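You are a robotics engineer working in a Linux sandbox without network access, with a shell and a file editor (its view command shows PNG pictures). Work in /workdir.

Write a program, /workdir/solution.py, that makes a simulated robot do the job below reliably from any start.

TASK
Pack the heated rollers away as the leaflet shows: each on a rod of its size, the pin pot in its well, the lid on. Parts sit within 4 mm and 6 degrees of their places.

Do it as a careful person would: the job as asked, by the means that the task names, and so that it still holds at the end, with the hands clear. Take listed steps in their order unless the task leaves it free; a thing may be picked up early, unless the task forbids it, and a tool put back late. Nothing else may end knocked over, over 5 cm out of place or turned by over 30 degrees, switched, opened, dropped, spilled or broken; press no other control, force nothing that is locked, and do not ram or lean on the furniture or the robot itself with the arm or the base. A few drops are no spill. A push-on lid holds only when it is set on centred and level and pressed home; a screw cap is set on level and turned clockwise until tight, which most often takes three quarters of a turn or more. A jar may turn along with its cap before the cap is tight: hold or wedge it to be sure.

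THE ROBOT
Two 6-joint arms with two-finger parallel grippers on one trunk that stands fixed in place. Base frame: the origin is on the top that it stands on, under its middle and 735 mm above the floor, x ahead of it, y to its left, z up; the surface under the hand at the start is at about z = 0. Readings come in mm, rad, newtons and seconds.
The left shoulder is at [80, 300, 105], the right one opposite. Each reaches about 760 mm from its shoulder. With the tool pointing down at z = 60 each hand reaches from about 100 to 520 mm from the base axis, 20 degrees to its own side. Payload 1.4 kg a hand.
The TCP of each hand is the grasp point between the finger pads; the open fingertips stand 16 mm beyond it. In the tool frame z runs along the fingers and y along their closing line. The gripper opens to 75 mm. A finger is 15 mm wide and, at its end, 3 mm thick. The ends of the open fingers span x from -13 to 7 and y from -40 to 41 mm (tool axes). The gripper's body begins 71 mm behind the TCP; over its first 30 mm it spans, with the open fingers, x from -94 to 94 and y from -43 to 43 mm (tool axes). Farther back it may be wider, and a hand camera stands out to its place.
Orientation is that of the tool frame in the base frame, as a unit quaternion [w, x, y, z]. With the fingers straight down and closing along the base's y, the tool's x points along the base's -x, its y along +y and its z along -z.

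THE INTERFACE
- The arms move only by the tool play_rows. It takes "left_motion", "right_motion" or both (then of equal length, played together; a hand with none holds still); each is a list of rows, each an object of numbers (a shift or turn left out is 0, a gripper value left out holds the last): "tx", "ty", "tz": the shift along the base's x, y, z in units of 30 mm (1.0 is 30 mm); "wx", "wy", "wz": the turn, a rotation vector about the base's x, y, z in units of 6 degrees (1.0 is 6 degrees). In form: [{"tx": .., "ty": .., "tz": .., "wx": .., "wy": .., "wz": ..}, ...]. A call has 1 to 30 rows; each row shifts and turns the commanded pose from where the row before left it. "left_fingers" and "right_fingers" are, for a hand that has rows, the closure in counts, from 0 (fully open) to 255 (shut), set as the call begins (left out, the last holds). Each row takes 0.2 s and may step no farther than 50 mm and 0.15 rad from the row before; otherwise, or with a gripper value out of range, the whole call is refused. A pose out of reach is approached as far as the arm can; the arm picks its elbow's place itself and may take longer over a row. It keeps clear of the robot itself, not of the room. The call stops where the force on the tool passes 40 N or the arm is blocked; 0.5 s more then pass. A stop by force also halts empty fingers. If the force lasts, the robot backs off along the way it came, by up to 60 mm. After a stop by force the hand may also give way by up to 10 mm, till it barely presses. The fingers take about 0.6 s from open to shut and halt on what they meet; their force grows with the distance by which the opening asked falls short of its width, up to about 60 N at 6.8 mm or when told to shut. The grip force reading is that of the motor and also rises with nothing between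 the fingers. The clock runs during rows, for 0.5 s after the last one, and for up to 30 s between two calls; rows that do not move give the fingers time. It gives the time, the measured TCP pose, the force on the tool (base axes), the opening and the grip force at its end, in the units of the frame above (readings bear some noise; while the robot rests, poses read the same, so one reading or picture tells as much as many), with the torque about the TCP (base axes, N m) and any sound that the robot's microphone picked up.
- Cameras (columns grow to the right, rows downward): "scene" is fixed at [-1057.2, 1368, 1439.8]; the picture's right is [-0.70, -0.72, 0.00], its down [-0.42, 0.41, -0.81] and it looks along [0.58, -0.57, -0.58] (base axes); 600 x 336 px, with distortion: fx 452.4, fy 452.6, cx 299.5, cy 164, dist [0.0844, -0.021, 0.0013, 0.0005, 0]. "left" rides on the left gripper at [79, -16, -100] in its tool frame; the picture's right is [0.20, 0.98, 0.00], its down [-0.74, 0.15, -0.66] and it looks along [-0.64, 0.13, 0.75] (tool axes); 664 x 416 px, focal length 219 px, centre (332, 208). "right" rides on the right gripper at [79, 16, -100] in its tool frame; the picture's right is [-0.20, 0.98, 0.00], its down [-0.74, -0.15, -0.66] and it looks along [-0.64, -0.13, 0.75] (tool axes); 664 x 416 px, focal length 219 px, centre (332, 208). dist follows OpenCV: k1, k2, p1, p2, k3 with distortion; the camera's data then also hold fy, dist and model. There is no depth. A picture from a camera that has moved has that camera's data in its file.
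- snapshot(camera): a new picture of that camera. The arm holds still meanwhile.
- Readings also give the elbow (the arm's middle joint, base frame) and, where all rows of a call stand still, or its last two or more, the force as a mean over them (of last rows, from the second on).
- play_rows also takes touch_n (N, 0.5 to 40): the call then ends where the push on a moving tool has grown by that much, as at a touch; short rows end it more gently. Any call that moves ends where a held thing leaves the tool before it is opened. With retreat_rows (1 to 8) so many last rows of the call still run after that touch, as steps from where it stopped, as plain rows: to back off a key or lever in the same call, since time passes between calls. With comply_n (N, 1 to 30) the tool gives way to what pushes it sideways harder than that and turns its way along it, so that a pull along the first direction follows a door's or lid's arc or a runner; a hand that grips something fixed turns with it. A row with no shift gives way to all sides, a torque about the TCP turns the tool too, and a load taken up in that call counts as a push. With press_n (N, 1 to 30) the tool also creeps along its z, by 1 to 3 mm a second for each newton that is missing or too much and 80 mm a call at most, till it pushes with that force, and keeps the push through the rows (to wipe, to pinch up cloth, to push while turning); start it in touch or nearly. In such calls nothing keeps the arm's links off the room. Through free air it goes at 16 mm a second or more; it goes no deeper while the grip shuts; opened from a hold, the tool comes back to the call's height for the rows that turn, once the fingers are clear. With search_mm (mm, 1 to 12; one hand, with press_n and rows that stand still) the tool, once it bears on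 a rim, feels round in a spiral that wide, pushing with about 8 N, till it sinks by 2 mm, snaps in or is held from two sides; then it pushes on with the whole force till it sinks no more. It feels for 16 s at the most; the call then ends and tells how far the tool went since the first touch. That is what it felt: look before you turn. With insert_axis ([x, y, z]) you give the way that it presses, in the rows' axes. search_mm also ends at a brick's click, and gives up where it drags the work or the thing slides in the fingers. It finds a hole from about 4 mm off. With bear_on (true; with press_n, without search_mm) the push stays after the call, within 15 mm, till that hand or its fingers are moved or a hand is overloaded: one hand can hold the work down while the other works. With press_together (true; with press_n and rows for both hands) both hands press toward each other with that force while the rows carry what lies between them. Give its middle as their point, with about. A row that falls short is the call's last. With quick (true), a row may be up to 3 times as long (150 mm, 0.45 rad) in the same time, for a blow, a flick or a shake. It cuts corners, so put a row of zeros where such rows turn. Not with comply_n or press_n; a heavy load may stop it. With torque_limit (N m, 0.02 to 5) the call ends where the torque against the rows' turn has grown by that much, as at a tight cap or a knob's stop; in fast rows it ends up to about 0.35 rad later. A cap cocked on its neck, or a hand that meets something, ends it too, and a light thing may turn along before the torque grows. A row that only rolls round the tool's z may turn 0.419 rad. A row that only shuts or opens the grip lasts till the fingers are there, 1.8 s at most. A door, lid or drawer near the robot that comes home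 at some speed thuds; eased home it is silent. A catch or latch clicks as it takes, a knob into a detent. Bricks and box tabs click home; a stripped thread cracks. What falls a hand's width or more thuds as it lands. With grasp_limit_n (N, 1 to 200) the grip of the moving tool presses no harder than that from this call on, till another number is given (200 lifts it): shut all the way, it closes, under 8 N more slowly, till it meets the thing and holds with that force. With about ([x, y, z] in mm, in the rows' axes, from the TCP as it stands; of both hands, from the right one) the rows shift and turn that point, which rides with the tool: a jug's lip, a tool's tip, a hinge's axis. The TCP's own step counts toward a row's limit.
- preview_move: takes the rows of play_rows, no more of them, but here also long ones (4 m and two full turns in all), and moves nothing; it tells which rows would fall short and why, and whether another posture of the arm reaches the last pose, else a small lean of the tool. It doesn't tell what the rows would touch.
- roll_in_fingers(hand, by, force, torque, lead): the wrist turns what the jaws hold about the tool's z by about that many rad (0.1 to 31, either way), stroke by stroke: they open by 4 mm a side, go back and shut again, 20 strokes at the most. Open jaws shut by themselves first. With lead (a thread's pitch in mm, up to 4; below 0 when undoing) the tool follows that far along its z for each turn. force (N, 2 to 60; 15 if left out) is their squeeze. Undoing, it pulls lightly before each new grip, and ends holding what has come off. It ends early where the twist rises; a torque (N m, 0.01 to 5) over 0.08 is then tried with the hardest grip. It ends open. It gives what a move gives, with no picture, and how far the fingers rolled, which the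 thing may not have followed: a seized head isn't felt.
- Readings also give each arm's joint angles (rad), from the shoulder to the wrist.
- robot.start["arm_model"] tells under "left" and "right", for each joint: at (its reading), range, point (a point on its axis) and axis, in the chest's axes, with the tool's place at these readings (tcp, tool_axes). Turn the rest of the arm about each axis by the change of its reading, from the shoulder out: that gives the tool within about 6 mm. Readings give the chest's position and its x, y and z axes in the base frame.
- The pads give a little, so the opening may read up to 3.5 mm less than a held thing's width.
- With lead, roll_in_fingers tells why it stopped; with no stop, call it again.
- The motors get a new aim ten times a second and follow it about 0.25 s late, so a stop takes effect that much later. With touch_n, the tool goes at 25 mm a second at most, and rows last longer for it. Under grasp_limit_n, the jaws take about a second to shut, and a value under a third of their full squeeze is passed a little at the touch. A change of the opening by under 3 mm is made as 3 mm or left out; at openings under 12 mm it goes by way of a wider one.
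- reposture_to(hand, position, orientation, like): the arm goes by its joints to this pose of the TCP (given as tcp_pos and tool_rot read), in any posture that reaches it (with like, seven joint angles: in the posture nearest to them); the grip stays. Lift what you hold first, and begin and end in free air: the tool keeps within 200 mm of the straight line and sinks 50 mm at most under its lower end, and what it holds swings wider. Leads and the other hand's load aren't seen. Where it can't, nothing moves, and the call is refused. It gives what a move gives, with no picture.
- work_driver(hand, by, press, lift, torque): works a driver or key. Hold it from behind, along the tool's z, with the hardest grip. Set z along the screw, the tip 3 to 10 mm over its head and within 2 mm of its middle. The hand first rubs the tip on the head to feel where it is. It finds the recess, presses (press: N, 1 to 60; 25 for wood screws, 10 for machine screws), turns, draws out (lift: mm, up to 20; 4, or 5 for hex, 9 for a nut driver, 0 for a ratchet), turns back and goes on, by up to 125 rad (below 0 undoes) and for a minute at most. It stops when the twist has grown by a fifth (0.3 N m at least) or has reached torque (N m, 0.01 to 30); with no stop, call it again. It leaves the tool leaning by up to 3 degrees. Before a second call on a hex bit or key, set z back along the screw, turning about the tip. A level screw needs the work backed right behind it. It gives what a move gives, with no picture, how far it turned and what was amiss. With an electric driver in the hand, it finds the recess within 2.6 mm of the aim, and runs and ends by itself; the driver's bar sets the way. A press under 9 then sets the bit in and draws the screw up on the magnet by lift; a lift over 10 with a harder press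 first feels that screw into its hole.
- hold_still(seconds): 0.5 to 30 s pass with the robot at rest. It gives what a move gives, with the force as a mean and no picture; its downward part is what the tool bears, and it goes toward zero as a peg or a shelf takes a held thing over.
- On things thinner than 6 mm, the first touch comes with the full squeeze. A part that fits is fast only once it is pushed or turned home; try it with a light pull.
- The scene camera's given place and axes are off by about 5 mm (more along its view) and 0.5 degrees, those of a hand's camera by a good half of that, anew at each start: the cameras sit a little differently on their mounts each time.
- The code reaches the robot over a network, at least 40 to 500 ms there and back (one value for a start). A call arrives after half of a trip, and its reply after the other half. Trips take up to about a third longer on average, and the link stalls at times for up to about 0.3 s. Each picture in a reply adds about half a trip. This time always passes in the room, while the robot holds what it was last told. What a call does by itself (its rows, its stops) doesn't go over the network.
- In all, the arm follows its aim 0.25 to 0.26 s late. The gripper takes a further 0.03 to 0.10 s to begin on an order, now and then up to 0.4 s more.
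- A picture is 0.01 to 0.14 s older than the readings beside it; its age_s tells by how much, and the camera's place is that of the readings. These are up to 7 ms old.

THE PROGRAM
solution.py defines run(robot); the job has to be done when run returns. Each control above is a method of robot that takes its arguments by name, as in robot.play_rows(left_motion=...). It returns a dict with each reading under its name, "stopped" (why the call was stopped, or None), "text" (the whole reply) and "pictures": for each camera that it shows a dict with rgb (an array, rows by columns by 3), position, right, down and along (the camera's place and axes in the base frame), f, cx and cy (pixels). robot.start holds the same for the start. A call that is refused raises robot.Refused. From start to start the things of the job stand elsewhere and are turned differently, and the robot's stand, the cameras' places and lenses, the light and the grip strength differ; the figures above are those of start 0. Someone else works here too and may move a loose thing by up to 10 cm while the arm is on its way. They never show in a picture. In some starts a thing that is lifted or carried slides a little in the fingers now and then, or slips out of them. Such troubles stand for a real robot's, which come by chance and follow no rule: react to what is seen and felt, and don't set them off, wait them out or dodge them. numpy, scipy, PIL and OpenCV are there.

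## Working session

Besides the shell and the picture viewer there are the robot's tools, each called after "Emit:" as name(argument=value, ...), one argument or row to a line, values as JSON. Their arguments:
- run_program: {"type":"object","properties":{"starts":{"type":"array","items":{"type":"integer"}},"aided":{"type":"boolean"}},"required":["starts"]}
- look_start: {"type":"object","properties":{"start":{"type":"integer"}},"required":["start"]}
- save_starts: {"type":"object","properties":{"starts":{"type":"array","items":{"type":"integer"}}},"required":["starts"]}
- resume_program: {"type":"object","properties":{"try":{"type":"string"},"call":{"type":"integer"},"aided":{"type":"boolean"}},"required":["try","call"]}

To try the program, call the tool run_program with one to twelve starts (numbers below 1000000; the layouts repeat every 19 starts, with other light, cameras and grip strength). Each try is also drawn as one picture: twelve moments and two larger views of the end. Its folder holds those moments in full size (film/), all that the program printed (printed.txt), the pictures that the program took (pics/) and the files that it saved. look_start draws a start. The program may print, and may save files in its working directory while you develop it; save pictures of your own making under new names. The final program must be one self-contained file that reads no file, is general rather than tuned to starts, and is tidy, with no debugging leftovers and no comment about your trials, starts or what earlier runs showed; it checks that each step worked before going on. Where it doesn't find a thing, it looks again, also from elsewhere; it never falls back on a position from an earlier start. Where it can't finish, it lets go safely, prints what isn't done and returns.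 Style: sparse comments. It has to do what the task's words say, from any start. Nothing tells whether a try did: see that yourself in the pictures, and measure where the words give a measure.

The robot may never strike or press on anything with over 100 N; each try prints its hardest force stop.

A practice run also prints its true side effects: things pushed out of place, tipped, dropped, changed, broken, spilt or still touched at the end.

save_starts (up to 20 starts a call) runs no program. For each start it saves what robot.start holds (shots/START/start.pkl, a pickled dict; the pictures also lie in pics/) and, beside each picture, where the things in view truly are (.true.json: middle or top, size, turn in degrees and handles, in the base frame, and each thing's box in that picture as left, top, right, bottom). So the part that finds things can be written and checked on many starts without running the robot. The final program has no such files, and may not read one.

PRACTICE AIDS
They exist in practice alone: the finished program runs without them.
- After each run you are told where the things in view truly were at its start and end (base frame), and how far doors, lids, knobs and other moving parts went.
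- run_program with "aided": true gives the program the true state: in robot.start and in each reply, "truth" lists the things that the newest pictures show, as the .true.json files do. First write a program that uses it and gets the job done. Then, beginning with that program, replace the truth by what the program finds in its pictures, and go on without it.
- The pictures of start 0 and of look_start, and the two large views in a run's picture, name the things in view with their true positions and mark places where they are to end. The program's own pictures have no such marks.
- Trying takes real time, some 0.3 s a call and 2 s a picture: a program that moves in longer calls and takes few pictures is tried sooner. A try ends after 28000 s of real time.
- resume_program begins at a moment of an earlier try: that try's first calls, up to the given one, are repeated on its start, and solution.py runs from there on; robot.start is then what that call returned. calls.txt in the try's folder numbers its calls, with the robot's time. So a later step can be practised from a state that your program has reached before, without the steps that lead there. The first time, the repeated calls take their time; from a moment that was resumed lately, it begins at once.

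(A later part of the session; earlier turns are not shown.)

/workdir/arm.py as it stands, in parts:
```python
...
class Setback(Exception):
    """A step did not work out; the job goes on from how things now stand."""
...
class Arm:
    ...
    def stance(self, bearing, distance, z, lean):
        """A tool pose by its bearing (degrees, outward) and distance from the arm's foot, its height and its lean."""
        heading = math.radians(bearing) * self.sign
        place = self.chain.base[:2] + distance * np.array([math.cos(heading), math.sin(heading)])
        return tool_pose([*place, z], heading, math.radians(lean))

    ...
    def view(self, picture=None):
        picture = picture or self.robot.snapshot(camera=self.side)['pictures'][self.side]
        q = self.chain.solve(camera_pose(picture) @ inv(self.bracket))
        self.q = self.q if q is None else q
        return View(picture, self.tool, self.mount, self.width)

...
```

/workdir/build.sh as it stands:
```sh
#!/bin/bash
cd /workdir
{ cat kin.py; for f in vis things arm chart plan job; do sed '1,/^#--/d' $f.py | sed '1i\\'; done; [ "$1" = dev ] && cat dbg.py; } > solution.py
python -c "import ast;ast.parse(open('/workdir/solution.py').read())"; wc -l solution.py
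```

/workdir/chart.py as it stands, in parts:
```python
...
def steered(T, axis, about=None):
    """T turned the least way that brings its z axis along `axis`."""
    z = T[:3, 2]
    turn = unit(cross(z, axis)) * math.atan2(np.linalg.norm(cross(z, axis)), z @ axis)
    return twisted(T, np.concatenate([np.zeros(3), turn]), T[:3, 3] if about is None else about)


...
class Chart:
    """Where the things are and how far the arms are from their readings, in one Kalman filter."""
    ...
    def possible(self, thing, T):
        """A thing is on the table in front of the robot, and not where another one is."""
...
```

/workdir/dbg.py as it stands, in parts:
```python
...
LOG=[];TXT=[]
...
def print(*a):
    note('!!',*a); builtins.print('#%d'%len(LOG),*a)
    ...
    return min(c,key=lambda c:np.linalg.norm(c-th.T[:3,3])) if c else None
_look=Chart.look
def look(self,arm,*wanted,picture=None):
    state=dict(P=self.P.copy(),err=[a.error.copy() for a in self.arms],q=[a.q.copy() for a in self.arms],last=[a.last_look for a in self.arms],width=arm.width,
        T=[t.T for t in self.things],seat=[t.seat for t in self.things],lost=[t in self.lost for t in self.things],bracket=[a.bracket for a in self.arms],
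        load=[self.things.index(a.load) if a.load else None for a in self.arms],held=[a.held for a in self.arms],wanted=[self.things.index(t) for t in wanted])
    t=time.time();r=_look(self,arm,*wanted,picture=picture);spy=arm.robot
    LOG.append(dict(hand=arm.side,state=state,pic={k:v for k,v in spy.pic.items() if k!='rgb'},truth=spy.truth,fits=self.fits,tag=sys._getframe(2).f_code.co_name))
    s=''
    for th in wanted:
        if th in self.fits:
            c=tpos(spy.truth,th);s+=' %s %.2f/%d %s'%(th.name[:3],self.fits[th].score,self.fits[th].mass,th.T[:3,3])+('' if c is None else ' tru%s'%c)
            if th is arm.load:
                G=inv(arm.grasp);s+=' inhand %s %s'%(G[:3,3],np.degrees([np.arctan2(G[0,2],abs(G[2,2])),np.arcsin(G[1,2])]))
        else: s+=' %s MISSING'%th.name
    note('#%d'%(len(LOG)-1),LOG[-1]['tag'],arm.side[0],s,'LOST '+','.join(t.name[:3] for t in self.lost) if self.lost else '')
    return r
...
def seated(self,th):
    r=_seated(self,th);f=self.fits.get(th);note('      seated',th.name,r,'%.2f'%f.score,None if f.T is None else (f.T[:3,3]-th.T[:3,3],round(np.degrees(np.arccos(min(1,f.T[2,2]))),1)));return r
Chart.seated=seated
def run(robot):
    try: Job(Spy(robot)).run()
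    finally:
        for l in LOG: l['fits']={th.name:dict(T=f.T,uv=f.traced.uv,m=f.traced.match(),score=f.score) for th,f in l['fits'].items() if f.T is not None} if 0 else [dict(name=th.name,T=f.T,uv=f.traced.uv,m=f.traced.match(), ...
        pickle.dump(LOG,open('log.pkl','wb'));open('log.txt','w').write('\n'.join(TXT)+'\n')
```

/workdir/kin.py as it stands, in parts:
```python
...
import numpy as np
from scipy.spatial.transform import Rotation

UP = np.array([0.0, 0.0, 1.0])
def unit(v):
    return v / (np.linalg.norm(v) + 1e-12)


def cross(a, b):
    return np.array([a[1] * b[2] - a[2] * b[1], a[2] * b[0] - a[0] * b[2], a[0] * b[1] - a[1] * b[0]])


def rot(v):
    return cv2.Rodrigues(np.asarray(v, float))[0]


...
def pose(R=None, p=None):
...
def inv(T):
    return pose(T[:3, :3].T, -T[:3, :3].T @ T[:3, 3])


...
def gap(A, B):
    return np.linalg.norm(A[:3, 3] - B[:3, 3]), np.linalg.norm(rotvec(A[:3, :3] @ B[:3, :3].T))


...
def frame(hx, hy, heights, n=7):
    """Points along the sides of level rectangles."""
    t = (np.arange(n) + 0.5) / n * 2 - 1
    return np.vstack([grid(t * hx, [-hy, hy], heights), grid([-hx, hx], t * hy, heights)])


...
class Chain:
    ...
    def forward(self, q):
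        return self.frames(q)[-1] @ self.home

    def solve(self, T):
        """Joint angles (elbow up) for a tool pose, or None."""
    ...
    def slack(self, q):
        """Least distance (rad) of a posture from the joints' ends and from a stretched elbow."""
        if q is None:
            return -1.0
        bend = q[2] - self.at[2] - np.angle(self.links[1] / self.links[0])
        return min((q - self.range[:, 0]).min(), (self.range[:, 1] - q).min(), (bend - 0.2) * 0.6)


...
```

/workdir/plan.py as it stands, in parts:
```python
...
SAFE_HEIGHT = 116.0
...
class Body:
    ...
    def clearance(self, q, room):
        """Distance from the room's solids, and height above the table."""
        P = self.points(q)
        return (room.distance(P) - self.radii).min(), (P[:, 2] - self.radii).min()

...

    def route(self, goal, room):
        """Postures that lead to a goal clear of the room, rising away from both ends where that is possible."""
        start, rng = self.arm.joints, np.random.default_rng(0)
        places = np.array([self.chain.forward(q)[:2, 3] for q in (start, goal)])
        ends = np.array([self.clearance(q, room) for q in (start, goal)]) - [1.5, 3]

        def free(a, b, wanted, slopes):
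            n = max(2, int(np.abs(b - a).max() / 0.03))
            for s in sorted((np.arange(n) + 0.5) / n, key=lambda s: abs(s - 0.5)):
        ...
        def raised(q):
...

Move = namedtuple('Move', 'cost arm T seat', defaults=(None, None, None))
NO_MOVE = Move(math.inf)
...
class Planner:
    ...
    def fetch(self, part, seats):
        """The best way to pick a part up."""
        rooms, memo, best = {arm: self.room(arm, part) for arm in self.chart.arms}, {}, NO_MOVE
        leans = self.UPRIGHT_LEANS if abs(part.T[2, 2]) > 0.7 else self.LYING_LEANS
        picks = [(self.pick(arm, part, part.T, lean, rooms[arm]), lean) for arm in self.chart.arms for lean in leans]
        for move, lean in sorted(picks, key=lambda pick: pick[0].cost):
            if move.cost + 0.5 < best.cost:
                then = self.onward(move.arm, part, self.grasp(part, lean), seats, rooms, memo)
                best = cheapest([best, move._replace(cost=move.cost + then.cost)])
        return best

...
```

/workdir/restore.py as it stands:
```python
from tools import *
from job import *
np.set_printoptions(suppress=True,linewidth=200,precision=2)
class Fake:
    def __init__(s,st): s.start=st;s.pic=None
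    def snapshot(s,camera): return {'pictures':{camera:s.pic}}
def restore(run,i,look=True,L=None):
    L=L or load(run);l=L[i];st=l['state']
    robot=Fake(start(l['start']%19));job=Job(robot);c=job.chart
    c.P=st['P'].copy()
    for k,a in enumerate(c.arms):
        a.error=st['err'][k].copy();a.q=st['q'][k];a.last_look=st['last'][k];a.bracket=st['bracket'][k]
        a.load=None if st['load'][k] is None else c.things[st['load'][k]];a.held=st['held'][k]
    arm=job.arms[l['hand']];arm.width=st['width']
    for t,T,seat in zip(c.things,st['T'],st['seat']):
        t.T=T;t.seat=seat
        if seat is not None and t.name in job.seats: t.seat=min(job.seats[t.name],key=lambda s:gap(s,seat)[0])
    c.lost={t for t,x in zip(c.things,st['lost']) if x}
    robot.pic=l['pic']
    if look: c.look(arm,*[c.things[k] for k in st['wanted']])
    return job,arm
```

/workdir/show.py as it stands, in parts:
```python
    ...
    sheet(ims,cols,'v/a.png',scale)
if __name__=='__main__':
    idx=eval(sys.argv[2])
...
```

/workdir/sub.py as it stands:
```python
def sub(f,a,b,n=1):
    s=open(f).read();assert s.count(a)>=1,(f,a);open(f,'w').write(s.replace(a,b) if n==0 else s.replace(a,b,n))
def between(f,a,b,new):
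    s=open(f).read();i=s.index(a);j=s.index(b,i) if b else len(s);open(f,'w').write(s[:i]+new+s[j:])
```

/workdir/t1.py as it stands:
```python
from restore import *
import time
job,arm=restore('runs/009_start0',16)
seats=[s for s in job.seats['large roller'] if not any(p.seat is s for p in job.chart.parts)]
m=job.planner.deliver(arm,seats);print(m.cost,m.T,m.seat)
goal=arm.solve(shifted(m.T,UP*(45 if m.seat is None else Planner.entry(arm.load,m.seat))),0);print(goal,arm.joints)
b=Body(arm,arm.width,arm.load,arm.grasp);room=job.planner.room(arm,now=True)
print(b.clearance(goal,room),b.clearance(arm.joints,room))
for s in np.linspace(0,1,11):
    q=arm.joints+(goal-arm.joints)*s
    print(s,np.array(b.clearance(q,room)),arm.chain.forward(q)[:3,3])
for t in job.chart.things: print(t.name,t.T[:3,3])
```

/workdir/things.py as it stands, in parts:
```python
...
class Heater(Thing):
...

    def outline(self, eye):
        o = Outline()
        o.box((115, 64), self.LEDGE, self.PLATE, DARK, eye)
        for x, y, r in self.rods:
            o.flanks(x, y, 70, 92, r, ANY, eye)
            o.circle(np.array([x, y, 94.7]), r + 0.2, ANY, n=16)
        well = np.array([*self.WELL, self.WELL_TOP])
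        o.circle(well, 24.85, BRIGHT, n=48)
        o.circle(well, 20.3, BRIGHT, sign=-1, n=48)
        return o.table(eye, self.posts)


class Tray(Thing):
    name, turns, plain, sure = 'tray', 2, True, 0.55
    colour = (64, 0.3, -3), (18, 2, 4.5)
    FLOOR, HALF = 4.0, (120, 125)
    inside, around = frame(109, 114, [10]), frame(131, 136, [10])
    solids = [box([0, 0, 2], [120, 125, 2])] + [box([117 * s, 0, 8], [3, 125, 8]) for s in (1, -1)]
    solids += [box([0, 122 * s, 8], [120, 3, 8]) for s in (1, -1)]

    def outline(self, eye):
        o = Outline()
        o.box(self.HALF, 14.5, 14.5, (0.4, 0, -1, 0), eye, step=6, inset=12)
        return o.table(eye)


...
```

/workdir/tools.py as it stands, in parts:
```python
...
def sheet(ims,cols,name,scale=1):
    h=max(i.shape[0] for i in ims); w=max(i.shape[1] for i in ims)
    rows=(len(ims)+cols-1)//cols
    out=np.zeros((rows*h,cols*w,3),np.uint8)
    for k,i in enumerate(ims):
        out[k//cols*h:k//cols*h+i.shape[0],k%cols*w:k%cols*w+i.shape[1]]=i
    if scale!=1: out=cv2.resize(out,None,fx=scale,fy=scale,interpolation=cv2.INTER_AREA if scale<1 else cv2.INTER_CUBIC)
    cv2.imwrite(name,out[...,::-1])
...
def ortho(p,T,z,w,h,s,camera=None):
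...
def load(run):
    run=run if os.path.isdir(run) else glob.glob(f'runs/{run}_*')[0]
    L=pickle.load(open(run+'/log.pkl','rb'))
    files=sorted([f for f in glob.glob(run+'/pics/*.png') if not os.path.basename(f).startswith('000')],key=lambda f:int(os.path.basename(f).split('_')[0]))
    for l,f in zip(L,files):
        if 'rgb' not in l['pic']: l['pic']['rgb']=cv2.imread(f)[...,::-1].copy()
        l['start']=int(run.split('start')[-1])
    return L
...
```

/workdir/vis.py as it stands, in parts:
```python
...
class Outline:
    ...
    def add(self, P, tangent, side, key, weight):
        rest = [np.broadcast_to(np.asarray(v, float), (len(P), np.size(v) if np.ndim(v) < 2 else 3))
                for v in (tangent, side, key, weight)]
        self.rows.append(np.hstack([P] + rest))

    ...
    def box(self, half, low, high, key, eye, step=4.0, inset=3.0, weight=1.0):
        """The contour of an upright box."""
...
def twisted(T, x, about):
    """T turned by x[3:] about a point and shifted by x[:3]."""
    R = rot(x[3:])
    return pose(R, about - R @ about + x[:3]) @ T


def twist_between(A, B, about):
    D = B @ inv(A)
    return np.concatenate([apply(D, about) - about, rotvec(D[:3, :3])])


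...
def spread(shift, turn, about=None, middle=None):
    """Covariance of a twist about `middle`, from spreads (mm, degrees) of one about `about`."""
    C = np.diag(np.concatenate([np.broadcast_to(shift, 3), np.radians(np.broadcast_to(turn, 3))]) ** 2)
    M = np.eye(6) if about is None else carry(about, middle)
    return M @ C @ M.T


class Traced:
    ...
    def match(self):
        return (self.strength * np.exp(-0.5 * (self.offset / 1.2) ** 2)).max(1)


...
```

```bash
cd /workdir && python - <<'EOF'
from sub import *
between('plan.py',"    def route(self, goal, room):","Move = namedtuple",'''    def raised(self, q, rng):
        """A random posture above the given one, or None."""
        T, kind = self.chain.forward(q), rng.integers(3)
        outward = (T[:3, 3] - self.chain.base) * [1, 1, 0]
        if kind == 0:
            q = q + rng.uniform([0, -0.5, -0.5, -0.3, 0, 0], [0, 0.05, 0.2, 0.4, 0, 0])
            return q if self.chain.slack(q - self.arm.bias) > 0.06 else None
        if kind == 1:
            shift = UP * (max(130 - T[2, 3], 0) + rng.uniform(0, 110)) + unit(outward) * rng.uniform(-60, 20)
            turn = cross(unit(outward), UP) * rng.uniform(-0.2, 0.5)
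            return self.arm.solve(twisted(T, np.concatenate([shift, turn]), T[:3, 3]), 0.06)
        bearing = math.degrees(math.atan2(outward[1], outward[0])) * self.arm.sign
        return self.arm.solve(self.arm.stance(*rng.uniform([bearing - 20, 180, 170, 5], [bearing + 20, 400, 270, 45])), 0.06)

    def route(self, goal, room):
        """Postures that lead to a goal clear of the room, rising away from both ends where that is possible."""
        start, rng = self.arm.joints, np.random.default_rng(0)
        places = np.array([self.chain.forward(q)[:2, 3] for q in (start, goal)])
        ends = np.array([self.clearance(q, room) for q in (start, goal)]) - [1.5, 3]

        def fits(q, wanted, slopes):
            away = np.maximum(np.linalg.norm(places - self.chain.forward(q)[:2, 3], axis=1) - 20, 0)
            return (self.clearance(q, room) >= np.minimum(wanted, (ends + np.outer(away, slopes)).min(0))).all()

        def free(a, b, *limits):
            n = max(2, int(np.abs(b - a).max() / 0.03))
            shares = sorted((np.arange(n) + 0.5) / n, key=lambda s: abs(s - 0.5))
            return all(fits(a + (b - a) * s, *limits) for s in shares)

        for limits in (([18, SAFE_HEIGHT], [0.3, 0.8]), ([15, 0], [0.2, 0]), ([5, 0], [0, 0])):
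            samples = [self.raised(start + (goal - start) * s, rng) for s in rng.uniform(-0.4, 1.4, 150).clip(0, 1)]
            nodes = np.array([start, goal] + [q for q in samples if q is not None and fits(q, *limits)][:70])
            length = (np.abs(nodes[:, None] - nodes) * [2, 2, 2, 1, 1, 0.5]).max(-1) + 0.1
            checked = set()
            while (way := shortest(length)) is not None:
                for i, j in zip(way, way[1:]):
                    if (i, j) not in checked and not free(nodes[i], nodes[j], *limits):
                        length[i, j] = length[j, i] = np.inf
                        break
                    checked.add((i, j))
                else:
                    return nodes[way[1:]]
        raise Setback(f'no free way for the {self.arm.side} arm')


def shortest(length):
    """The nodes on the shortest way from node 0 to node 1, or None."""
    _, after = dijkstra(length, indices=1, return_predecessors=True)
    way = [0]
    while way[-1] > 1 or len(way) == 1:
        way.append(after[way[-1]])
    return way if way[-1] == 1 else None


''')
sub('kin.py',"from scipy.spatial","from scipy.sparse.csgraph import dijkstra\nfrom scipy.spatial")
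sub('plan.py',"move._replace(cost=move.cost + then.cost)","move._replace(cost=move.cost + then.cost + 1.5 * (lean < 0))")
EOF
cat >> t1.py <<'EOF'
t=time.time();way=[arm.joints]+list(b.route(goal,room));print(time.time()-t,len(way))
for a,c in zip(way,way[1:]):
  for s in np.linspace(0,1,4):
    q=a+(c-a)*s
    print(round(s,2),np.array(b.clearance(q,room)),arm.chain.forward(q)[:3,3])
EOF
python t1.py | tail -22; ./build.sh dev
```

```text
large roller [ 267.39 -222.48   62.07]
medium roller [325.71 -98.06  34.55]
medium roller [ 398.01 -236.94   32.44]
small roller [ 254.26 -113.51   16.52]
small roller [ 403.13 -166.98   34.21]
pin pot [ 335.65 -195.74   28.88]
lid [365.49 475.16  -0.1 ]
tray [ 326.44 -161.74    1.79]
leaflet [579.74  65.46   0.75]
0.9233300685882568 4
0.0 [29.81 42.  ] [ 263.49 -201.21   61.05]
0.33 [ 67.22 131.25] [ 232.4  -128.94  150.23]
0.67 [ 62.44 187.19] [195.93 -39.62 206.26]
1.0 [ 55.55 207.4 ] [159.33  55.25 226.58]
0.0 [ 55.55 207.4 ] [159.33  55.25 226.58]
0.33 [ 19.69 120.93] [155.87  96.48 158.2 ]
0.67 [28.53 76.85] [163.8  132.62 130.24]
1.0 [42.75 76.19] [170.76 143.14 130.4 ]
0.0 [42.75 76.19] [170.76 143.14 130.4 ]
0.33 [36.49 65.8 ] [168.99 136.59 119.82]
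0.67 [28.93 55.06] [167.42 130.81 108.88]
1.0 [22.19 44.01] [166.07 125.82  97.62]
1696 solution.py
```

Emit:
run_program(
  starts=[0,1,2,3,4,5],
  aided=true,
)

```text
start 0: the program ran to its end; ended at 567 s after 314 calls; force stops 0; side effects: none; picture: runs/010_start0/film.png
truly, at the start (base frame, mm): roller heater middle [342.0, 173.0, 48.0], turned -99.0 degrees; large hair roller middle [399.0, -100.0, 35.0], turned -91.0 degrees; large hair roller middle [265.0, -222.0, 22.0], turned -169.0 degrees; medium hair roller middle [395.0, -236.0, 35.0], turned -91.0 degrees; medium hair roller middle [325.0, -99.0, 35.0], turned -91.0 degrees; small hair roller middle [402.0, -168.0, 35.0], turned -91.0 degrees; small hair roller middle [254.0, -114.0, 17.0], turned -11.0 degrees; hair pin pot middle [333.0, -195.0, 31.0], turned -91.0 degrees; roller heater lid middle [365.0, 472.0, 53.0], turned -45.0 degrees; roller tray middle [328.0, -165.0, 8.0], turned -91.0 degrees; roller leaflet middle [582.0, 61.0, 133.0], turned -88.0 degrees
truly, at the end (base frame, mm): roller heater middle [342.0, 174.0, 48.0], turned -99.0 degrees; large hair roller middle [385.0, 250.0, 75.0], turned -57.0 degrees; large hair roller middle [324.0, 260.0, 75.0], turned 51.0 degrees; medium hair roller middle [315.0, 203.0, 75.0], turned 43.0 degrees; medium hair roller middle [376.0, 193.0, 75.0], turned -46.0 degrees; small hair roller middle [307.0, 151.0, 75.0], turned -39.0 degrees; small hair roller middle [368.0, 142.0, 75.0], turned 74.0 degrees; hair pin pot middle [329.0, 94.0, 71.0], turned -47.0 degrees; roller heater lid middle [343.0, 174.0, 89.0], turned -99.0 degrees; roller tray middle [329.0, -165.0, 8.0], turned -91.0 degrees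; folded shorts middle [144.0, -745.0, 24.0], turned -89.0 degrees; folded shorts middle [136.0, -748.0, 8.0], turned -91.0 degrees
truly, parts that move: pink gift box lid turns from 90 (shut) to 0 (open) degrees: -0 at the start, -0 to -0 on the way, -0 at the end; pink gift box left lid wing turns from 90 (shut) to 0 (open) degrees: 0 at the start, 0 to 0 on the way, 0 at the end
#105 Not done: []

start 1: the program ran to its end; ended at 79 s after 39 calls; force stops 0; side effects: none; picture: runs/010_start1/film.png
truly, at the start (base frame, mm): roller heater middle [306.0, 139.0, 48.0], turned 171.0 degrees; large hair roller middle [401.0, -93.0, 35.0], turned -85.0 degrees; large hair roller middle [281.0, -228.0, 22.0], turned -163.0 degrees; medium hair roller middle [412.0, -228.0, 35.0], turned -85.0 degrees; medium hair roller middle [327.0, -99.0, 35.0], turned -85.0 degrees; small hair roller middle [411.0, -160.0, 35.0], turned -85.0 degrees; small hair roller middle [259.0, -122.0, 17.0], turned -5.0 degrees; hair pin pot middle [346.0, -194.0, 31.0], turned -85.0 degrees; roller heater lid middle [257.0, 466.0, 53.0], turned 57.0 degrees; roller tray middle [337.0, -165.0, 8.0], turned -85.0 degrees; roller leaflet middle [577.0, 198.0, 133.0], turned -93.0 degrees
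truly, at the end (base frame, mm): roller heater middle [306.0, 139.0, 48.0], turned 171.0 degrees; large hair roller middle [392.0, 156.0, 75.0], turned -76.0 degrees; large hair roller middle [281.0, -228.0, 22.0], turned -163.0 degrees; medium hair roller middle [412.0, -228.0, 35.0], turned -85.0 degrees; medium hair roller middle [327.0, -99.0, 35.0], turned -85.0 degrees; small hair roller middle [411.0, -160.0, 35.0], turned -85.0 degrees; small hair roller middle [259.0, -122.0, 17.0], turned -5.0 degrees; hair pin pot middle [346.0, -194.0, 31.0], turned -85.0 degrees; roller heater lid middle [257.0, 466.0, 53.0], turned 57.0 degrees; roller tray middle [337.0, -165.0, 8.0], turned -85.0 degrees; folded shorts middle [144.0, -745.0, 24.0], turned -89.0 degrees; folded shorts middle [136.0, -748.0, 8.0], turned -91.0 degrees; roller leaflet middle [577.0, 198.0, 133.0], turned -93.0 degrees
#12 no large roller can be taken
#12 no large roller can be taken
#12 no large roller can be taken
#12 no large roller can be taken
#12 no large roller can be taken
#12 no large roller can be taken
#12 Not done: ['large roller', 'medium roller', 'medium roller', 'small roller', 'small roller', 'pin pot', 'lid']

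start 2: the program ran to its end; ended at 73 s after 39 calls; force stops 0; side effects: none; picture: runs/010_start2/film.png
truly, at the start (base frame, mm): roller heater middle [350.0, 156.0, 48.0], turned 173.0 degrees; large hair roller middle [408.0, -44.0, 35.0], turned -90.0 degrees; large hair roller middle [276.0, -168.0, 22.0], turned -168.0 degrees; medium hair roller middle [406.0, -180.0, 35.0], turned -90.0 degrees; medium hair roller middle [334.0, -44.0, 35.0], turned -90.0 degrees; small hair roller middle [412.0, -112.0, 35.0], turned -90.0 degrees; small hair roller middle [264.0, -60.0, 17.0], turned -10.0 degrees; hair pin pot middle [344.0, -140.0, 31.0], turned -90.0 degrees; roller heater lid middle [333.0, 452.0, 53.0], turned 27.0 degrees; roller leaflet middle [608.0, 263.0, 133.0], turned -93.0 degrees; roller tray middle [338.0, -110.0, 8.0], turned -90.0 degrees; pink pyjama shorts middle [522.0, -709.0, 34.0], its own corners (two of the hem, then the upper outer ends) [[476.0, -699.0, 1.0], [485.0, -828.0, 1.0], [589.0, -827.0, 6.0], [615.0, -679.0, 2.0]], the middle of its top edge [542.0, -785.0, 1.0], 18% lying open
truly, at the end (base frame, mm): roller heater middle [350.0, 156.0, 48.0], turned 173.0 degrees; large hair roller middle [435.0, 176.0, 75.0], turned -68.0 degrees; large hair roller middle [276.0, -168.0, 22.0], turned -168.0 degrees; medium hair roller middle [406.0, -180.0, 35.0], turned -90.0 degrees; medium hair roller middle [334.0, -44.0, 35.0], turned -90.0 degrees; small hair roller middle [412.0, -112.0, 35.0], turned -90.0 degrees; small hair roller middle [264.0, -60.0, 17.0], turned -10.0 degrees; hair pin pot middle [344.0, -140.0, 31.0], turned -90.0 degrees; roller heater lid middle [333.0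, 452.0, 53.0], turned 27.0 degrees; folded shorts middle [144.0, -695.0, 24.0], turned -89.0 degrees; folded shorts middle [136.0, -698.0, 8.0], turned -91.0 degrees; roller tray middle [338.0, -110.0, 8.0], turned -90.0 degrees; roller leaflet middle [608.0, 263.0, 133.0], turned -93.0 degrees; pink pyjama shorts middle [522.0, -709.0, 34.0], its own corners (two of the hem, then the upper outer ends) [[476.0, -699.0, 1.0], [485.0, -828.0, 1.0], [589.0, -827.0, 6.0], [615.0, -679.0, 2.0]], the middle of its top edge [542.0, -785.0, 1.0], 18% lying open
#12 no large roller can be taken
#12 no large roller can be taken
#12 no large roller can be taken
#12 no large roller can be taken
#12 no large roller can be taken
#12 no large roller can be taken
#12 Not done: ['large roller', 'medium roller', 'medium roller', 'small roller', 'small roller', 'pin pot', 'lid']

start 3: the program ran to its end; ended at 68 s after 38 calls; force stops 0; side effects: none; picture: runs/010_start3/film.png
truly, at the start (base frame, mm): roller heater middle [276.0, 131.0, 48.0], turned 58.0 degrees; large hair roller middle [358.0, -94.0, 35.0], turned -90.0 degrees; large hair roller middle [226.0, -218.0, 22.0], turned -168.0 degrees; medium hair roller middle [356.0, -230.0, 35.0], turned -90.0 degrees; medium hair roller middle [284.0, -94.0, 35.0], turned -90.0 degrees; small hair roller middle [362.0, -162.0, 35.0], turned -90.0 degrees; small hair roller middle [214.0, -110.0, 17.0], turned -10.0 degrees; hair pin pot middle [294.0, -190.0, 31.0], turned -90.0 degrees; roller heater lid middle [276.0, 436.0, 53.0], turned 63.0 degrees; roller leaflet middle [560.0, 214.0, 133.0], turned -85.0 degrees; roller tray middle [288.0, -160.0, 8.0], turned -90.0 degrees
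truly, at the end (base frame, mm): roller heater middle [276.0, 131.0, 48.0], turned 58.0 degrees; large hair roller middle [259.0, 45.0, 75.0], turned -84.0 degrees; large hair roller middle [226.0, -218.0, 22.0], turned -168.0 degrees; medium hair roller middle [356.0, -230.0, 35.0], turned -90.0 degrees; roller heater lid middle [276.0, 436.0, 53.0], turned 63.0 degrees; roller tray middle [288.0, -160.0, 8.0], turned -90.0 degrees; roller leaflet middle [560.0, 214.0, 133.0], turned -85.0 degrees; folded shorts middle [94.0, -745.0, 24.0], turned -89.0 degrees; folded shorts middle [86.0, -748.0, 8.0], turned -91.0 degrees; pink pyjama shorts middle [472.0, -759.0, 34.0], its own corners (two of the hem, then the upper outer ends) [[426.0, -749.0, 1.0], [435.0, -878.0, 1.0], [539.0, -877.0, 6.0], [565.0, -729.0, 2.0]], the middle of its top edge [492.0, -835.0, 1.0], 18% lying open
#12 no large roller can be taken
#12 no large roller can be taken
#12 no large roller can be taken
#12 no large roller can be taken
#12 no large roller can be taken
#12 no large roller can be taken
#12 Not done: ['large roller', 'medium roller', 'medium roller', 'small roller', 'small roller', 'pin pot', 'lid']

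start 4: the program ran to its end; ended at 387 s after 191 calls; force stops 0; side effects: none; picture: runs/010_start4/film.png
truly, at the start (base frame, mm): roller heater middle [296.0, 73.0, 48.0], turned 176.0 degrees; large hair roller middle [408.0, -94.0, 35.0], turned -90.0 degrees; large hair roller middle [276.0, -218.0, 22.0], turned -168.0 degrees; medium hair roller middle [406.0, -230.0, 35.0], turned -90.0 degrees; medium hair roller middle [334.0, -94.0, 35.0], turned -90.0 degrees; small hair roller middle [412.0, -162.0, 35.0], turned -90.0 degrees; small hair roller middle [264.0, -110.0, 17.0], turned -10.0 degrees; hair pin pot middle [344.0, -190.0, 31.0], turned -90.0 degrees; roller heater lid middle [251.0, 468.0, 53.0], turned -154.0 degrees; roller tray middle [338.0, -160.0, 8.0], turned -90.0 degrees; roller leaflet middle [622.0, 88.0, 133.0], turned -89.0 degrees
truly, at the end (base frame, mm): roller heater middle [296.0, 73.0, 48.0], turned 176.0 degrees; large hair roller middle [375.0, 35.0, 75.0], turned -92.0 degrees; large hair roller middle [380.0, 98.0, 75.0], turned -79.0 degrees; medium hair roller middle [323.0, 102.0, 75.0], turned -54.0 degrees; medium hair roller middle [318.0, 40.0, 75.0], turned -77.0 degrees; small hair roller middle [267.0, 44.0, 75.0], turned -47.0 degrees; small hair roller middle [264.0, -110.0, 17.0], turned -10.0 degrees; hair pin pot middle [345.0, -190.0, 31.0], turned -90.0 degrees; roller heater lid middle [251.0, 468.0, 53.0], turned -154.0 degrees; roller tray middle [338.0, -160.0, 8.0], turned -90.0 degrees; folded shorts middle [144.0, -745.0, 24.0], turned -89.0 degrees; folded shorts middle [136.0, -748.0, 8.0], turned -91.0 degrees
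#71 no small roller can be taken
#71 no small roller can be taken
#71 no small roller can be taken
#71 no small roller can be taken
#71 no small roller can be taken
#71 no small roller can be taken
#71 Not done: ['small roller', 'pin pot', 'lid']

start 5: the program did not end by itself; ended at 238 s after 125 calls; force stops 0; side effects: none; picture: runs/010_start5/film.png
truly, at the start (base frame, mm): roller heater middle [362.0, 173.0, 48.0], turned 58.0 degrees; large hair roller middle [410.0, -98.0, 35.0], turned -90.0 degrees; large hair roller middle [277.0, -221.0, 22.0], turned -168.0 degrees; medium hair roller middle [407.0, -234.0, 35.0], turned -90.0 degrees; medium hair roller middle [336.0, -97.0, 35.0], turned -90.0 degrees; small hair roller middle [413.0, -166.0, 35.0], turned -90.0 degrees; small hair roller middle [266.0, -113.0, 17.0], turned -10.0 degrees; hair pin pot middle [345.0, -193.0, 31.0], turned -90.0 degrees; roller heater lid middle [218.0, 462.0, 53.0], turned -5.0 degrees; roller tray middle [339.0, -163.0, 8.0], turned -90.0 degrees; roller leaflet middle [622.0, 152.0, 133.0], turned -89.0 degrees
truly, at the end (base frame, mm): roller heater middle [362.0, 173.0, 48.0], turned 58.0 degrees; large hair roller middle [346.0, 87.0, 75.0], turned -88.0 degrees; large hair roller middle [292.0, 120.0, 75.0], turned 43.0 degrees; medium hair roller middle [407.0, -234.0, 35.0], turned -90.0 degrees; medium hair roller middle [375.0, 135.0, 75.0], turned -70.0 degrees; small hair roller middle [413.0, -166.0, 35.0], turned -90.0 degrees; small hair roller middle [266.0, -113.0, 17.0], turned -10.0 degrees; hair pin pot middle [345.0, -193.0, 31.0], turned -90.0 degrees; roller heater lid middle [218.0, 462.0, 53.0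], turned -5.0 degrees; roller leaflet middle [622.0, 152.0, 133.0], turned -89.0 degrees; roller tray middle [339.0, -163.0, 8.0], turned -90.0 degrees; folded shorts middle [144.0, -745.0, 24.0], turned -89.0 degrees; folded shorts middle [136.0, -748.0, 8.0], turned -91.0 degrees
```

```bash
cd /workdir && tail -20 runs/010_start5/printed.txt; tail -5 runs/010_start5/log.txt | cut -c1-200; for s in 1 2 3 4; do echo == $s; grep '^#' runs/010_start$s/log.txt | cut -c1-160 | (head -6; echo ...; tail -2); done
cat > t1.py <<'EOF'
from restore import *
for s in (1,2,3,4):
    job,arm=restore('runs/010_start%d'%s,-1)
    print(s)
    for t in job.chart.things: print('  ',t.name,None if t.T is None else (t.T[:3,3],t.T[:3,2]),t in job.chart.lost)
EOF
python t1.py
```

```text
== 1
#0 survey l  LOST lar,lar,med,sma,lid
#1 survey l  LOST lid
#2 survey l  
#3 survey r  
#4 survey r  
#5 pick l  lar 0.88/102 [397.8 -89.6  35. ] tru[401. -93.  35.] 
...
== 2
#0 survey l  LOST lea,med,lar,lar,med,sma,lid
#1 survey l  LOST lea,lar,lid
#2 survey l  LOST lea,lar
#3 survey r  LOST lea
#4 survey r  LOST lea
#5 pick l  lar 0.78/90 [406.2 -50.1  35.1] tru[408. -44.  35.] LOST lea
...
== 3
#0 survey l  LOST lar,lar,med,sma,lid
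#1 survey l  LOST lar,lid
#2 survey l  LOST lar
#3 survey r  LOST lar
#4 survey r  
#5 pick r  lar 0.83/98 [363.4 -90.1  34.8] tru[358. -94.  35.] 
...
== 4
#0 survey l  LOST lar,lar,med,sma,lid
#1 survey l  LOST lar,lid
#2 survey l  LOST lar
#3 survey r  LOST lar
#4 survey r  
#5 pick r  lar 0.80/93 [403.7 -92.2  34.9] tru[408. -94.  35.] 
...
#69 insert r  hea 0.87/200 [293.7  71.6   1.2] tru[296.  73.  48.] sma 0.79/60 [265.4  42.7 120.8] tru[265.  43. 119.] inhand [ 6.3 -0.5 16. ] [-22.2  -0. ] 
#70 confirm r  hea 0.89/192 [293.4  71.9   1.2] tru[296.  73.  48.] 
1
   heater (array([297.96, 141.89,   0.73]), array([ 0.01, -0.  ,  1.  ])) False
   large roller (array([384.55, 160.42,  74.67]), array([ 0.01, -0.  ,  1.  ])) False
   large roller (array([ 278.24, -229.1 ,   22.88]), array([ 0.31, -0.95, -0.  ])) False
   medium roller (array([323.8 , -98.36,  35.17]), array([0.  , 0.01, 1.  ])) False
   medium roller (array([ 410.75, -228.12,   34.53]), array([-0.  ,  0.01,  1.  ])) False
   small roller (array([ 254.56, -121.4 ,   16.77]), array([-0.08, -1.  ,  0.  ])) False
   small roller (array([ 409.26, -158.66,   34.66]), array([-0.  ,  0.01,  1.  ])) False
   pin pot (array([ 344.12, -194.36,   29.79]), array([-0.01,  0.02,  1.  ])) False
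   lid (array([243.35, 470.3 ,  -0.09]), array([-0.,  0.,  1.])) False
   tray (array([ 327.3 , -156.29,    3.76]), array([ 0., -0.,  1.])) False
   leaflet (array([568.29, 202.7 ,   0.73]), array([ 0., -0.,  1.])) False
2
   heater (array([348.79, 152.58,   1.89]), array([ 0.  , -0.01,  1.  ])) False
   large roller (array([434.71, 171.16,  76.61]), array([ 0.  , -0.01,  1.  ])) False
   large roller (array([ 268.26, -173.19,   23.02]), array([-0.19,  0.98, -0.  ])) False
   medium roller (array([ 401.79, -188.77,   34.47]), array([-0.  ,  0.01,  1.  ])) False
   medium roller (array([330.61, -48.87,  35.29]), array([-0.,  0.,  1.])) False
   small roller (array([259.03, -63.67,  16.02]), array([-0.19, -0.98, -0.  ])) False
   small roller (array([ 408.6 , -119.76,   34.72]), array([-0.01,  0.01,  1.  ])) False
   pin pot (array([ 339.22, -146.86,   29.46]), array([-0.01,  0.02,  1.  ])) False
   lid (array([328.74, 453.45,  -0.06]), array([0., 0., 1.])) False
   tray (array([ 330.48, -113.16,    3.82]), array([-0.,  0.,  1.])) False
   leaflet None True
3
   heater (array([276.15, 135.64,   1.9 ]), array([ 0.01, -0.01,  1.  ])) False
   large roller (array([260.95,  48.79,  76.3 ]), array([ 0.01, -0.01,  1.  ])) False
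   large roller (array([ 231.44, -216.43,   22.87]), array([-0.22,  0.97, -0.  ])) False
   medium roller (array([288.53, -90.67,  35.21]), array([0., 0., 1.])) False
   medium roller (array([ 363.42, -226.03,   34.8 ]), array([0., 0., 1.])) False
   small roller (array([ 217.44, -108.  ,   17.14]), array([-0.15, -0.99, -0.  ])) False
   small roller (array([ 367.97, -156.93,   34.94]), array([ 0., -0.,  1.])) False
   pin pot (array([ 300.3 , -187.5 ,   29.33]), array([-0.,  0.,  1.])) False
   lid (array([271.27, 454.35,  -0.47]), array([ 0., -0.,  1.])) False
   tray (array([ 290.37, -149.07,    3.97]), array([0., 0., 1.])) False
   leaflet (array([557.02, 225.93,   0.48]), array([ 0., -0.,  1.])) False
4
   heater (array([293.4 ,  71.94,   1.21]), array([ 0.01, -0.  ,  1.  ])) False
   large roller (array([373.49,  33.81,  74.97]), array([ 0.01, -0.  ,  1.  ])) False
   large roller (array([378.74,  95.59,  75.15]), array([ 0.01, -0.  ,  1.  ])) False
   medium roller (array([321.95, 100.41,  75.94]), array([ 0.01, -0.  ,  1.  ])) False
   medium roller (array([316.7 ,  38.64,  75.76]), array([ 0.01, -0.  ,  1.  ])) False
   small roller (array([ 259.88, -112.07,   17.39]), array([-0.18, -0.98,  0.01])) False
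   small roller (array([264.89,  43.04,  76.48]), array([ 0.01, -0.  ,  1.  ])) False
   pin pot (array([ 340.61, -193.61,   29.97]), array([-0.01,  0.01,  1.  ])) False
   lid (array([253.51, 471.52,   2.04]), array([0.02, 0.  , 1.  ])) False
   tray (array([ 333.32, -160.75,    2.49]), array([0., 0., 1.])) False
   leaflet (array([619.51,  82.85,   1.35]), array([0., 0., 1.])) Falsetail: cannot open 'runs/010_start5/log.txt' for reading: No such file or directory
```

```bash
cd /workdir && ls runs/010_start5; tail -4 runs/010_start5/calls.txt | cut -c1-250; cat runs/010_start5/printed.txt | tail; free -m
cat > geo2.py <<'EOF'
from restore import *
from scipy.optimize import least_squares
TN={'heater':'roller heater','tray':'roller tray','leaflet':'roller leaflet','lid':'roller heater lid','pin pot':'hair pin pot'}
def truecam(job,l,names=('roller','heater')):
    """camera pose from the fits of things whose true pose is known"""
    c=job.chart;view=c.view;rows=[]
    for th,f in c.fits.items():
        if not any(n in th.name for n in names) or f.T is None: continue
        cand=[t for t in l['truth'] if t['name']==(TN.get(th.name) or th.name.replace(' ',' hair '))]
        if not cand: continue
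        t=min(cand,key=lambda t:np.linalg.norm(np.array(t['centre'])-f.T[:3,3]))
        ce=np.array(t['centre'],float)
        if th.name=='heater':
            T=pose(rot([0,0,np.radians(t['yaw'])]),ce*[1,1,0])
            if gap(T,f.T)[1]>1.5: T=T@pose(rot([0,0,np.pi]))
        else:
            if abs(f.T[2,2])<.9: continue
            T=pose(steered(f.T,UP*np.sign(f.T[2,2]))[:3,:3],ce)
        rows.append((f.T,T,f.info))
    def res(x):
        D=pose(rot(x[3:]),x[:3]);out=[]
        for F,T,info in rows:
            e=twist_between(F,inv(D)@T,F[:3,3]);C=np.linalg.inv(info+np.eye(6)*1e-6)+spread(.4,.3)
            out.append(np.linalg.solve(np.linalg.cholesky(C),e))
        return np.concatenate(out)
    r=least_squares(res,np.zeros(6));D=pose(rot(r.x[3:]),r.x[:3])
    return D@view.T,len(rows),r.cost
if __name__=='__main__':
    ims=[]
    for run,i in (('runs/010_start3',4),('runs/010_start3',5),('runs/009_start8',4),('runs/010_start1',3)):
        L=load(run);job,arm=restore(run,i,L=L);l=L[i]
        cam,n,cost=truecam(job,l);print(n,cost)
        t=[t for t in l['truth'] if t['name']=='roller tray'][0];print(t)
        T=pose(rot([0,0,np.radians(t['yaw'])]),np.array(t['centre'])*[1,1,0])
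        p=dict(l['pic']);p['cx']-=.5;p['cy']-=.5
        ims.append(ortho(p,T,16,160,160,2.4,cam))
    sheet(ims,2,'v/a.png')
EOF
python geo2.py
```

```text
calls.txt
film
film.png
pics
printed.txt
solution.py
122 227.5 s play_rows
123 227.7 s snapshot
124 231.9 s play_rows
125 238.2 s play_rows
               total        used        free      shared  buff/cache   available
Mem:            3984         336        3472          13         394        3648
Swap:              0           0           0
5 22.789108779557257
{'name': 'roller tray', 'centre': [288.0, -160.0, 8.0], 'size': [240.0, 250.0, 16.0], 'yaw': -90.0, 'tilt': 0, 'foot_top_z': [0.0, 16.0]}
4 7.894966790096082
{'name': 'roller tray', 'centre': [288.0, -160.0, 8.0], 'size': [240.0, 250.0, 16.0], 'yaw': -90.0, 'tilt': 0, 'foot_top_z': [0.0, 16.0]}
4 6.541569017188263
{'name': 'roller tray', 'centre': [338.0, -260.0, 8.0], 'size': [240.0, 250.0, 16.0], 'yaw': -90.0, 'tilt': 0, 'foot_top_z': [0.0, 16.0]}
5 313.77150553539286
{'name': 'roller tray', 'centre': [337.0, -165.0, 8.0], 'size': [240.0, 250.0, 16.0], 'yaw': -85.0, 'tilt': 0, 'foot_top_z': [0.0, 16.0]}
```

View /workdir/v/a.png

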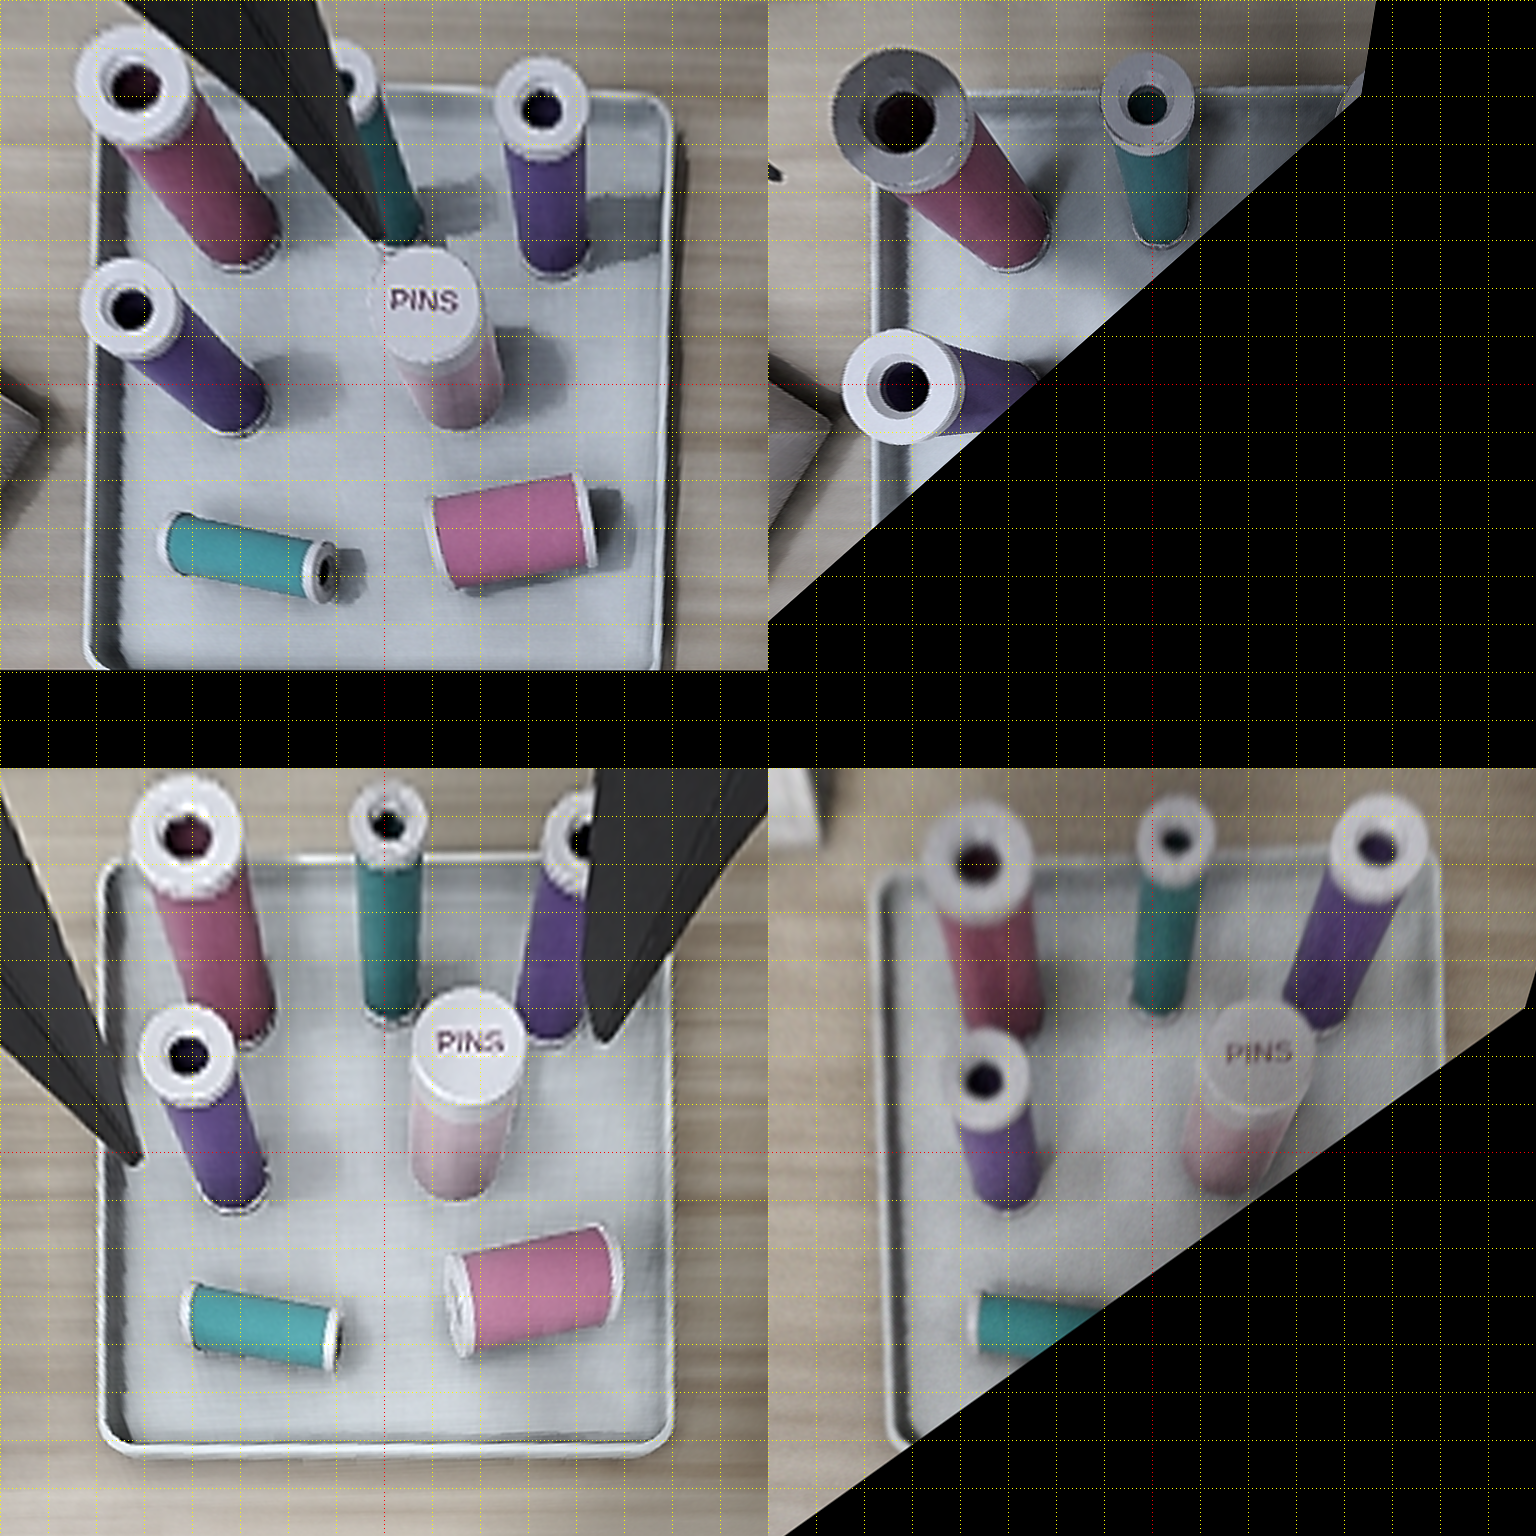

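```bash
cd /workdir && python - <<'EOF'
from sub import *
sub('dbg.py',"fits=self.fits,tag","fits=light(self.fits),tag")
between('dbg.py',"        for l in LOG: l['fits']","        pickle.dump","")
sub('dbg.py',"_look=Chart.look","def light(fits): return [dict(name=th.name,T=f.T,uv=f.traced.uv,m=f.traced.match(),score=f.score) for th,f in fits.items() if f.T is not None]\n_look=Chart.look")
sub('dbg.py',"f=self.fits.get(th);note","f=self.fits.get(th);LOG[-1]['fits']+=light({th:f});note")
between('things.py',"class Tray(Thing):","    def outline",'''class Tray(Thing):
    name, plain, sure = 'tray', True, 0.55
    colour = (64, 0.3, -3), (18, 2, 4.5)
    FLOOR, HALF = 4.0, (122.5, 122.5)
    inside, around = frame(110, 110, [10]), frame(135, 135, [10])
    solids = [box([0, 0, 2], [*HALF, 2])] + [box([119.5 * s, 0, 8], [5.5, 125, 8]) for s in (1, -1)]
    solids += [box([0, 119.5 * s, 8], [125, 5.5, 8]) for s in (1, -1)]

''')
EOF
grep -n "plain\|tray" chart.py
```

```text
29:        self.heater, self.tray, self.leaflet, self.lid = Heater(), Tray(), Leaflet(), Lid()
31:        self.things = [self.heater] + self.parts + [self.lid, self.tray, self.leaflet]
50:        for thing, half, top in ((self.tray, Tray.HALF, Tray.FLOOR), (self.heater, (115, 64), Heater.PLATE)):
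119:        self.put(thing, self.resting(thing, fit.T), 40, 30, 3 if self.tray.T is None else 0.5)
135:                behind = other is self.tray and thing is not self.leaflet or other is self.heater and isinstance(thing, Part)
148:        if T[0, 3] < 20 or thing.plain and T[2, 2] < 0.995:
150:        others = [o for o in self.known() if o is not thing and o not in self.lost and o is not self.tray]
151:        if thing is self.tray:
162:        if thing.plain and not self.trued(arm):
170:                prior = T @ pose(rot(UP * math.pi * k / (1 + (thing is self.tray))))
233:            noise = 1 if thing in wanted else 10 if thing.plain else 4
```

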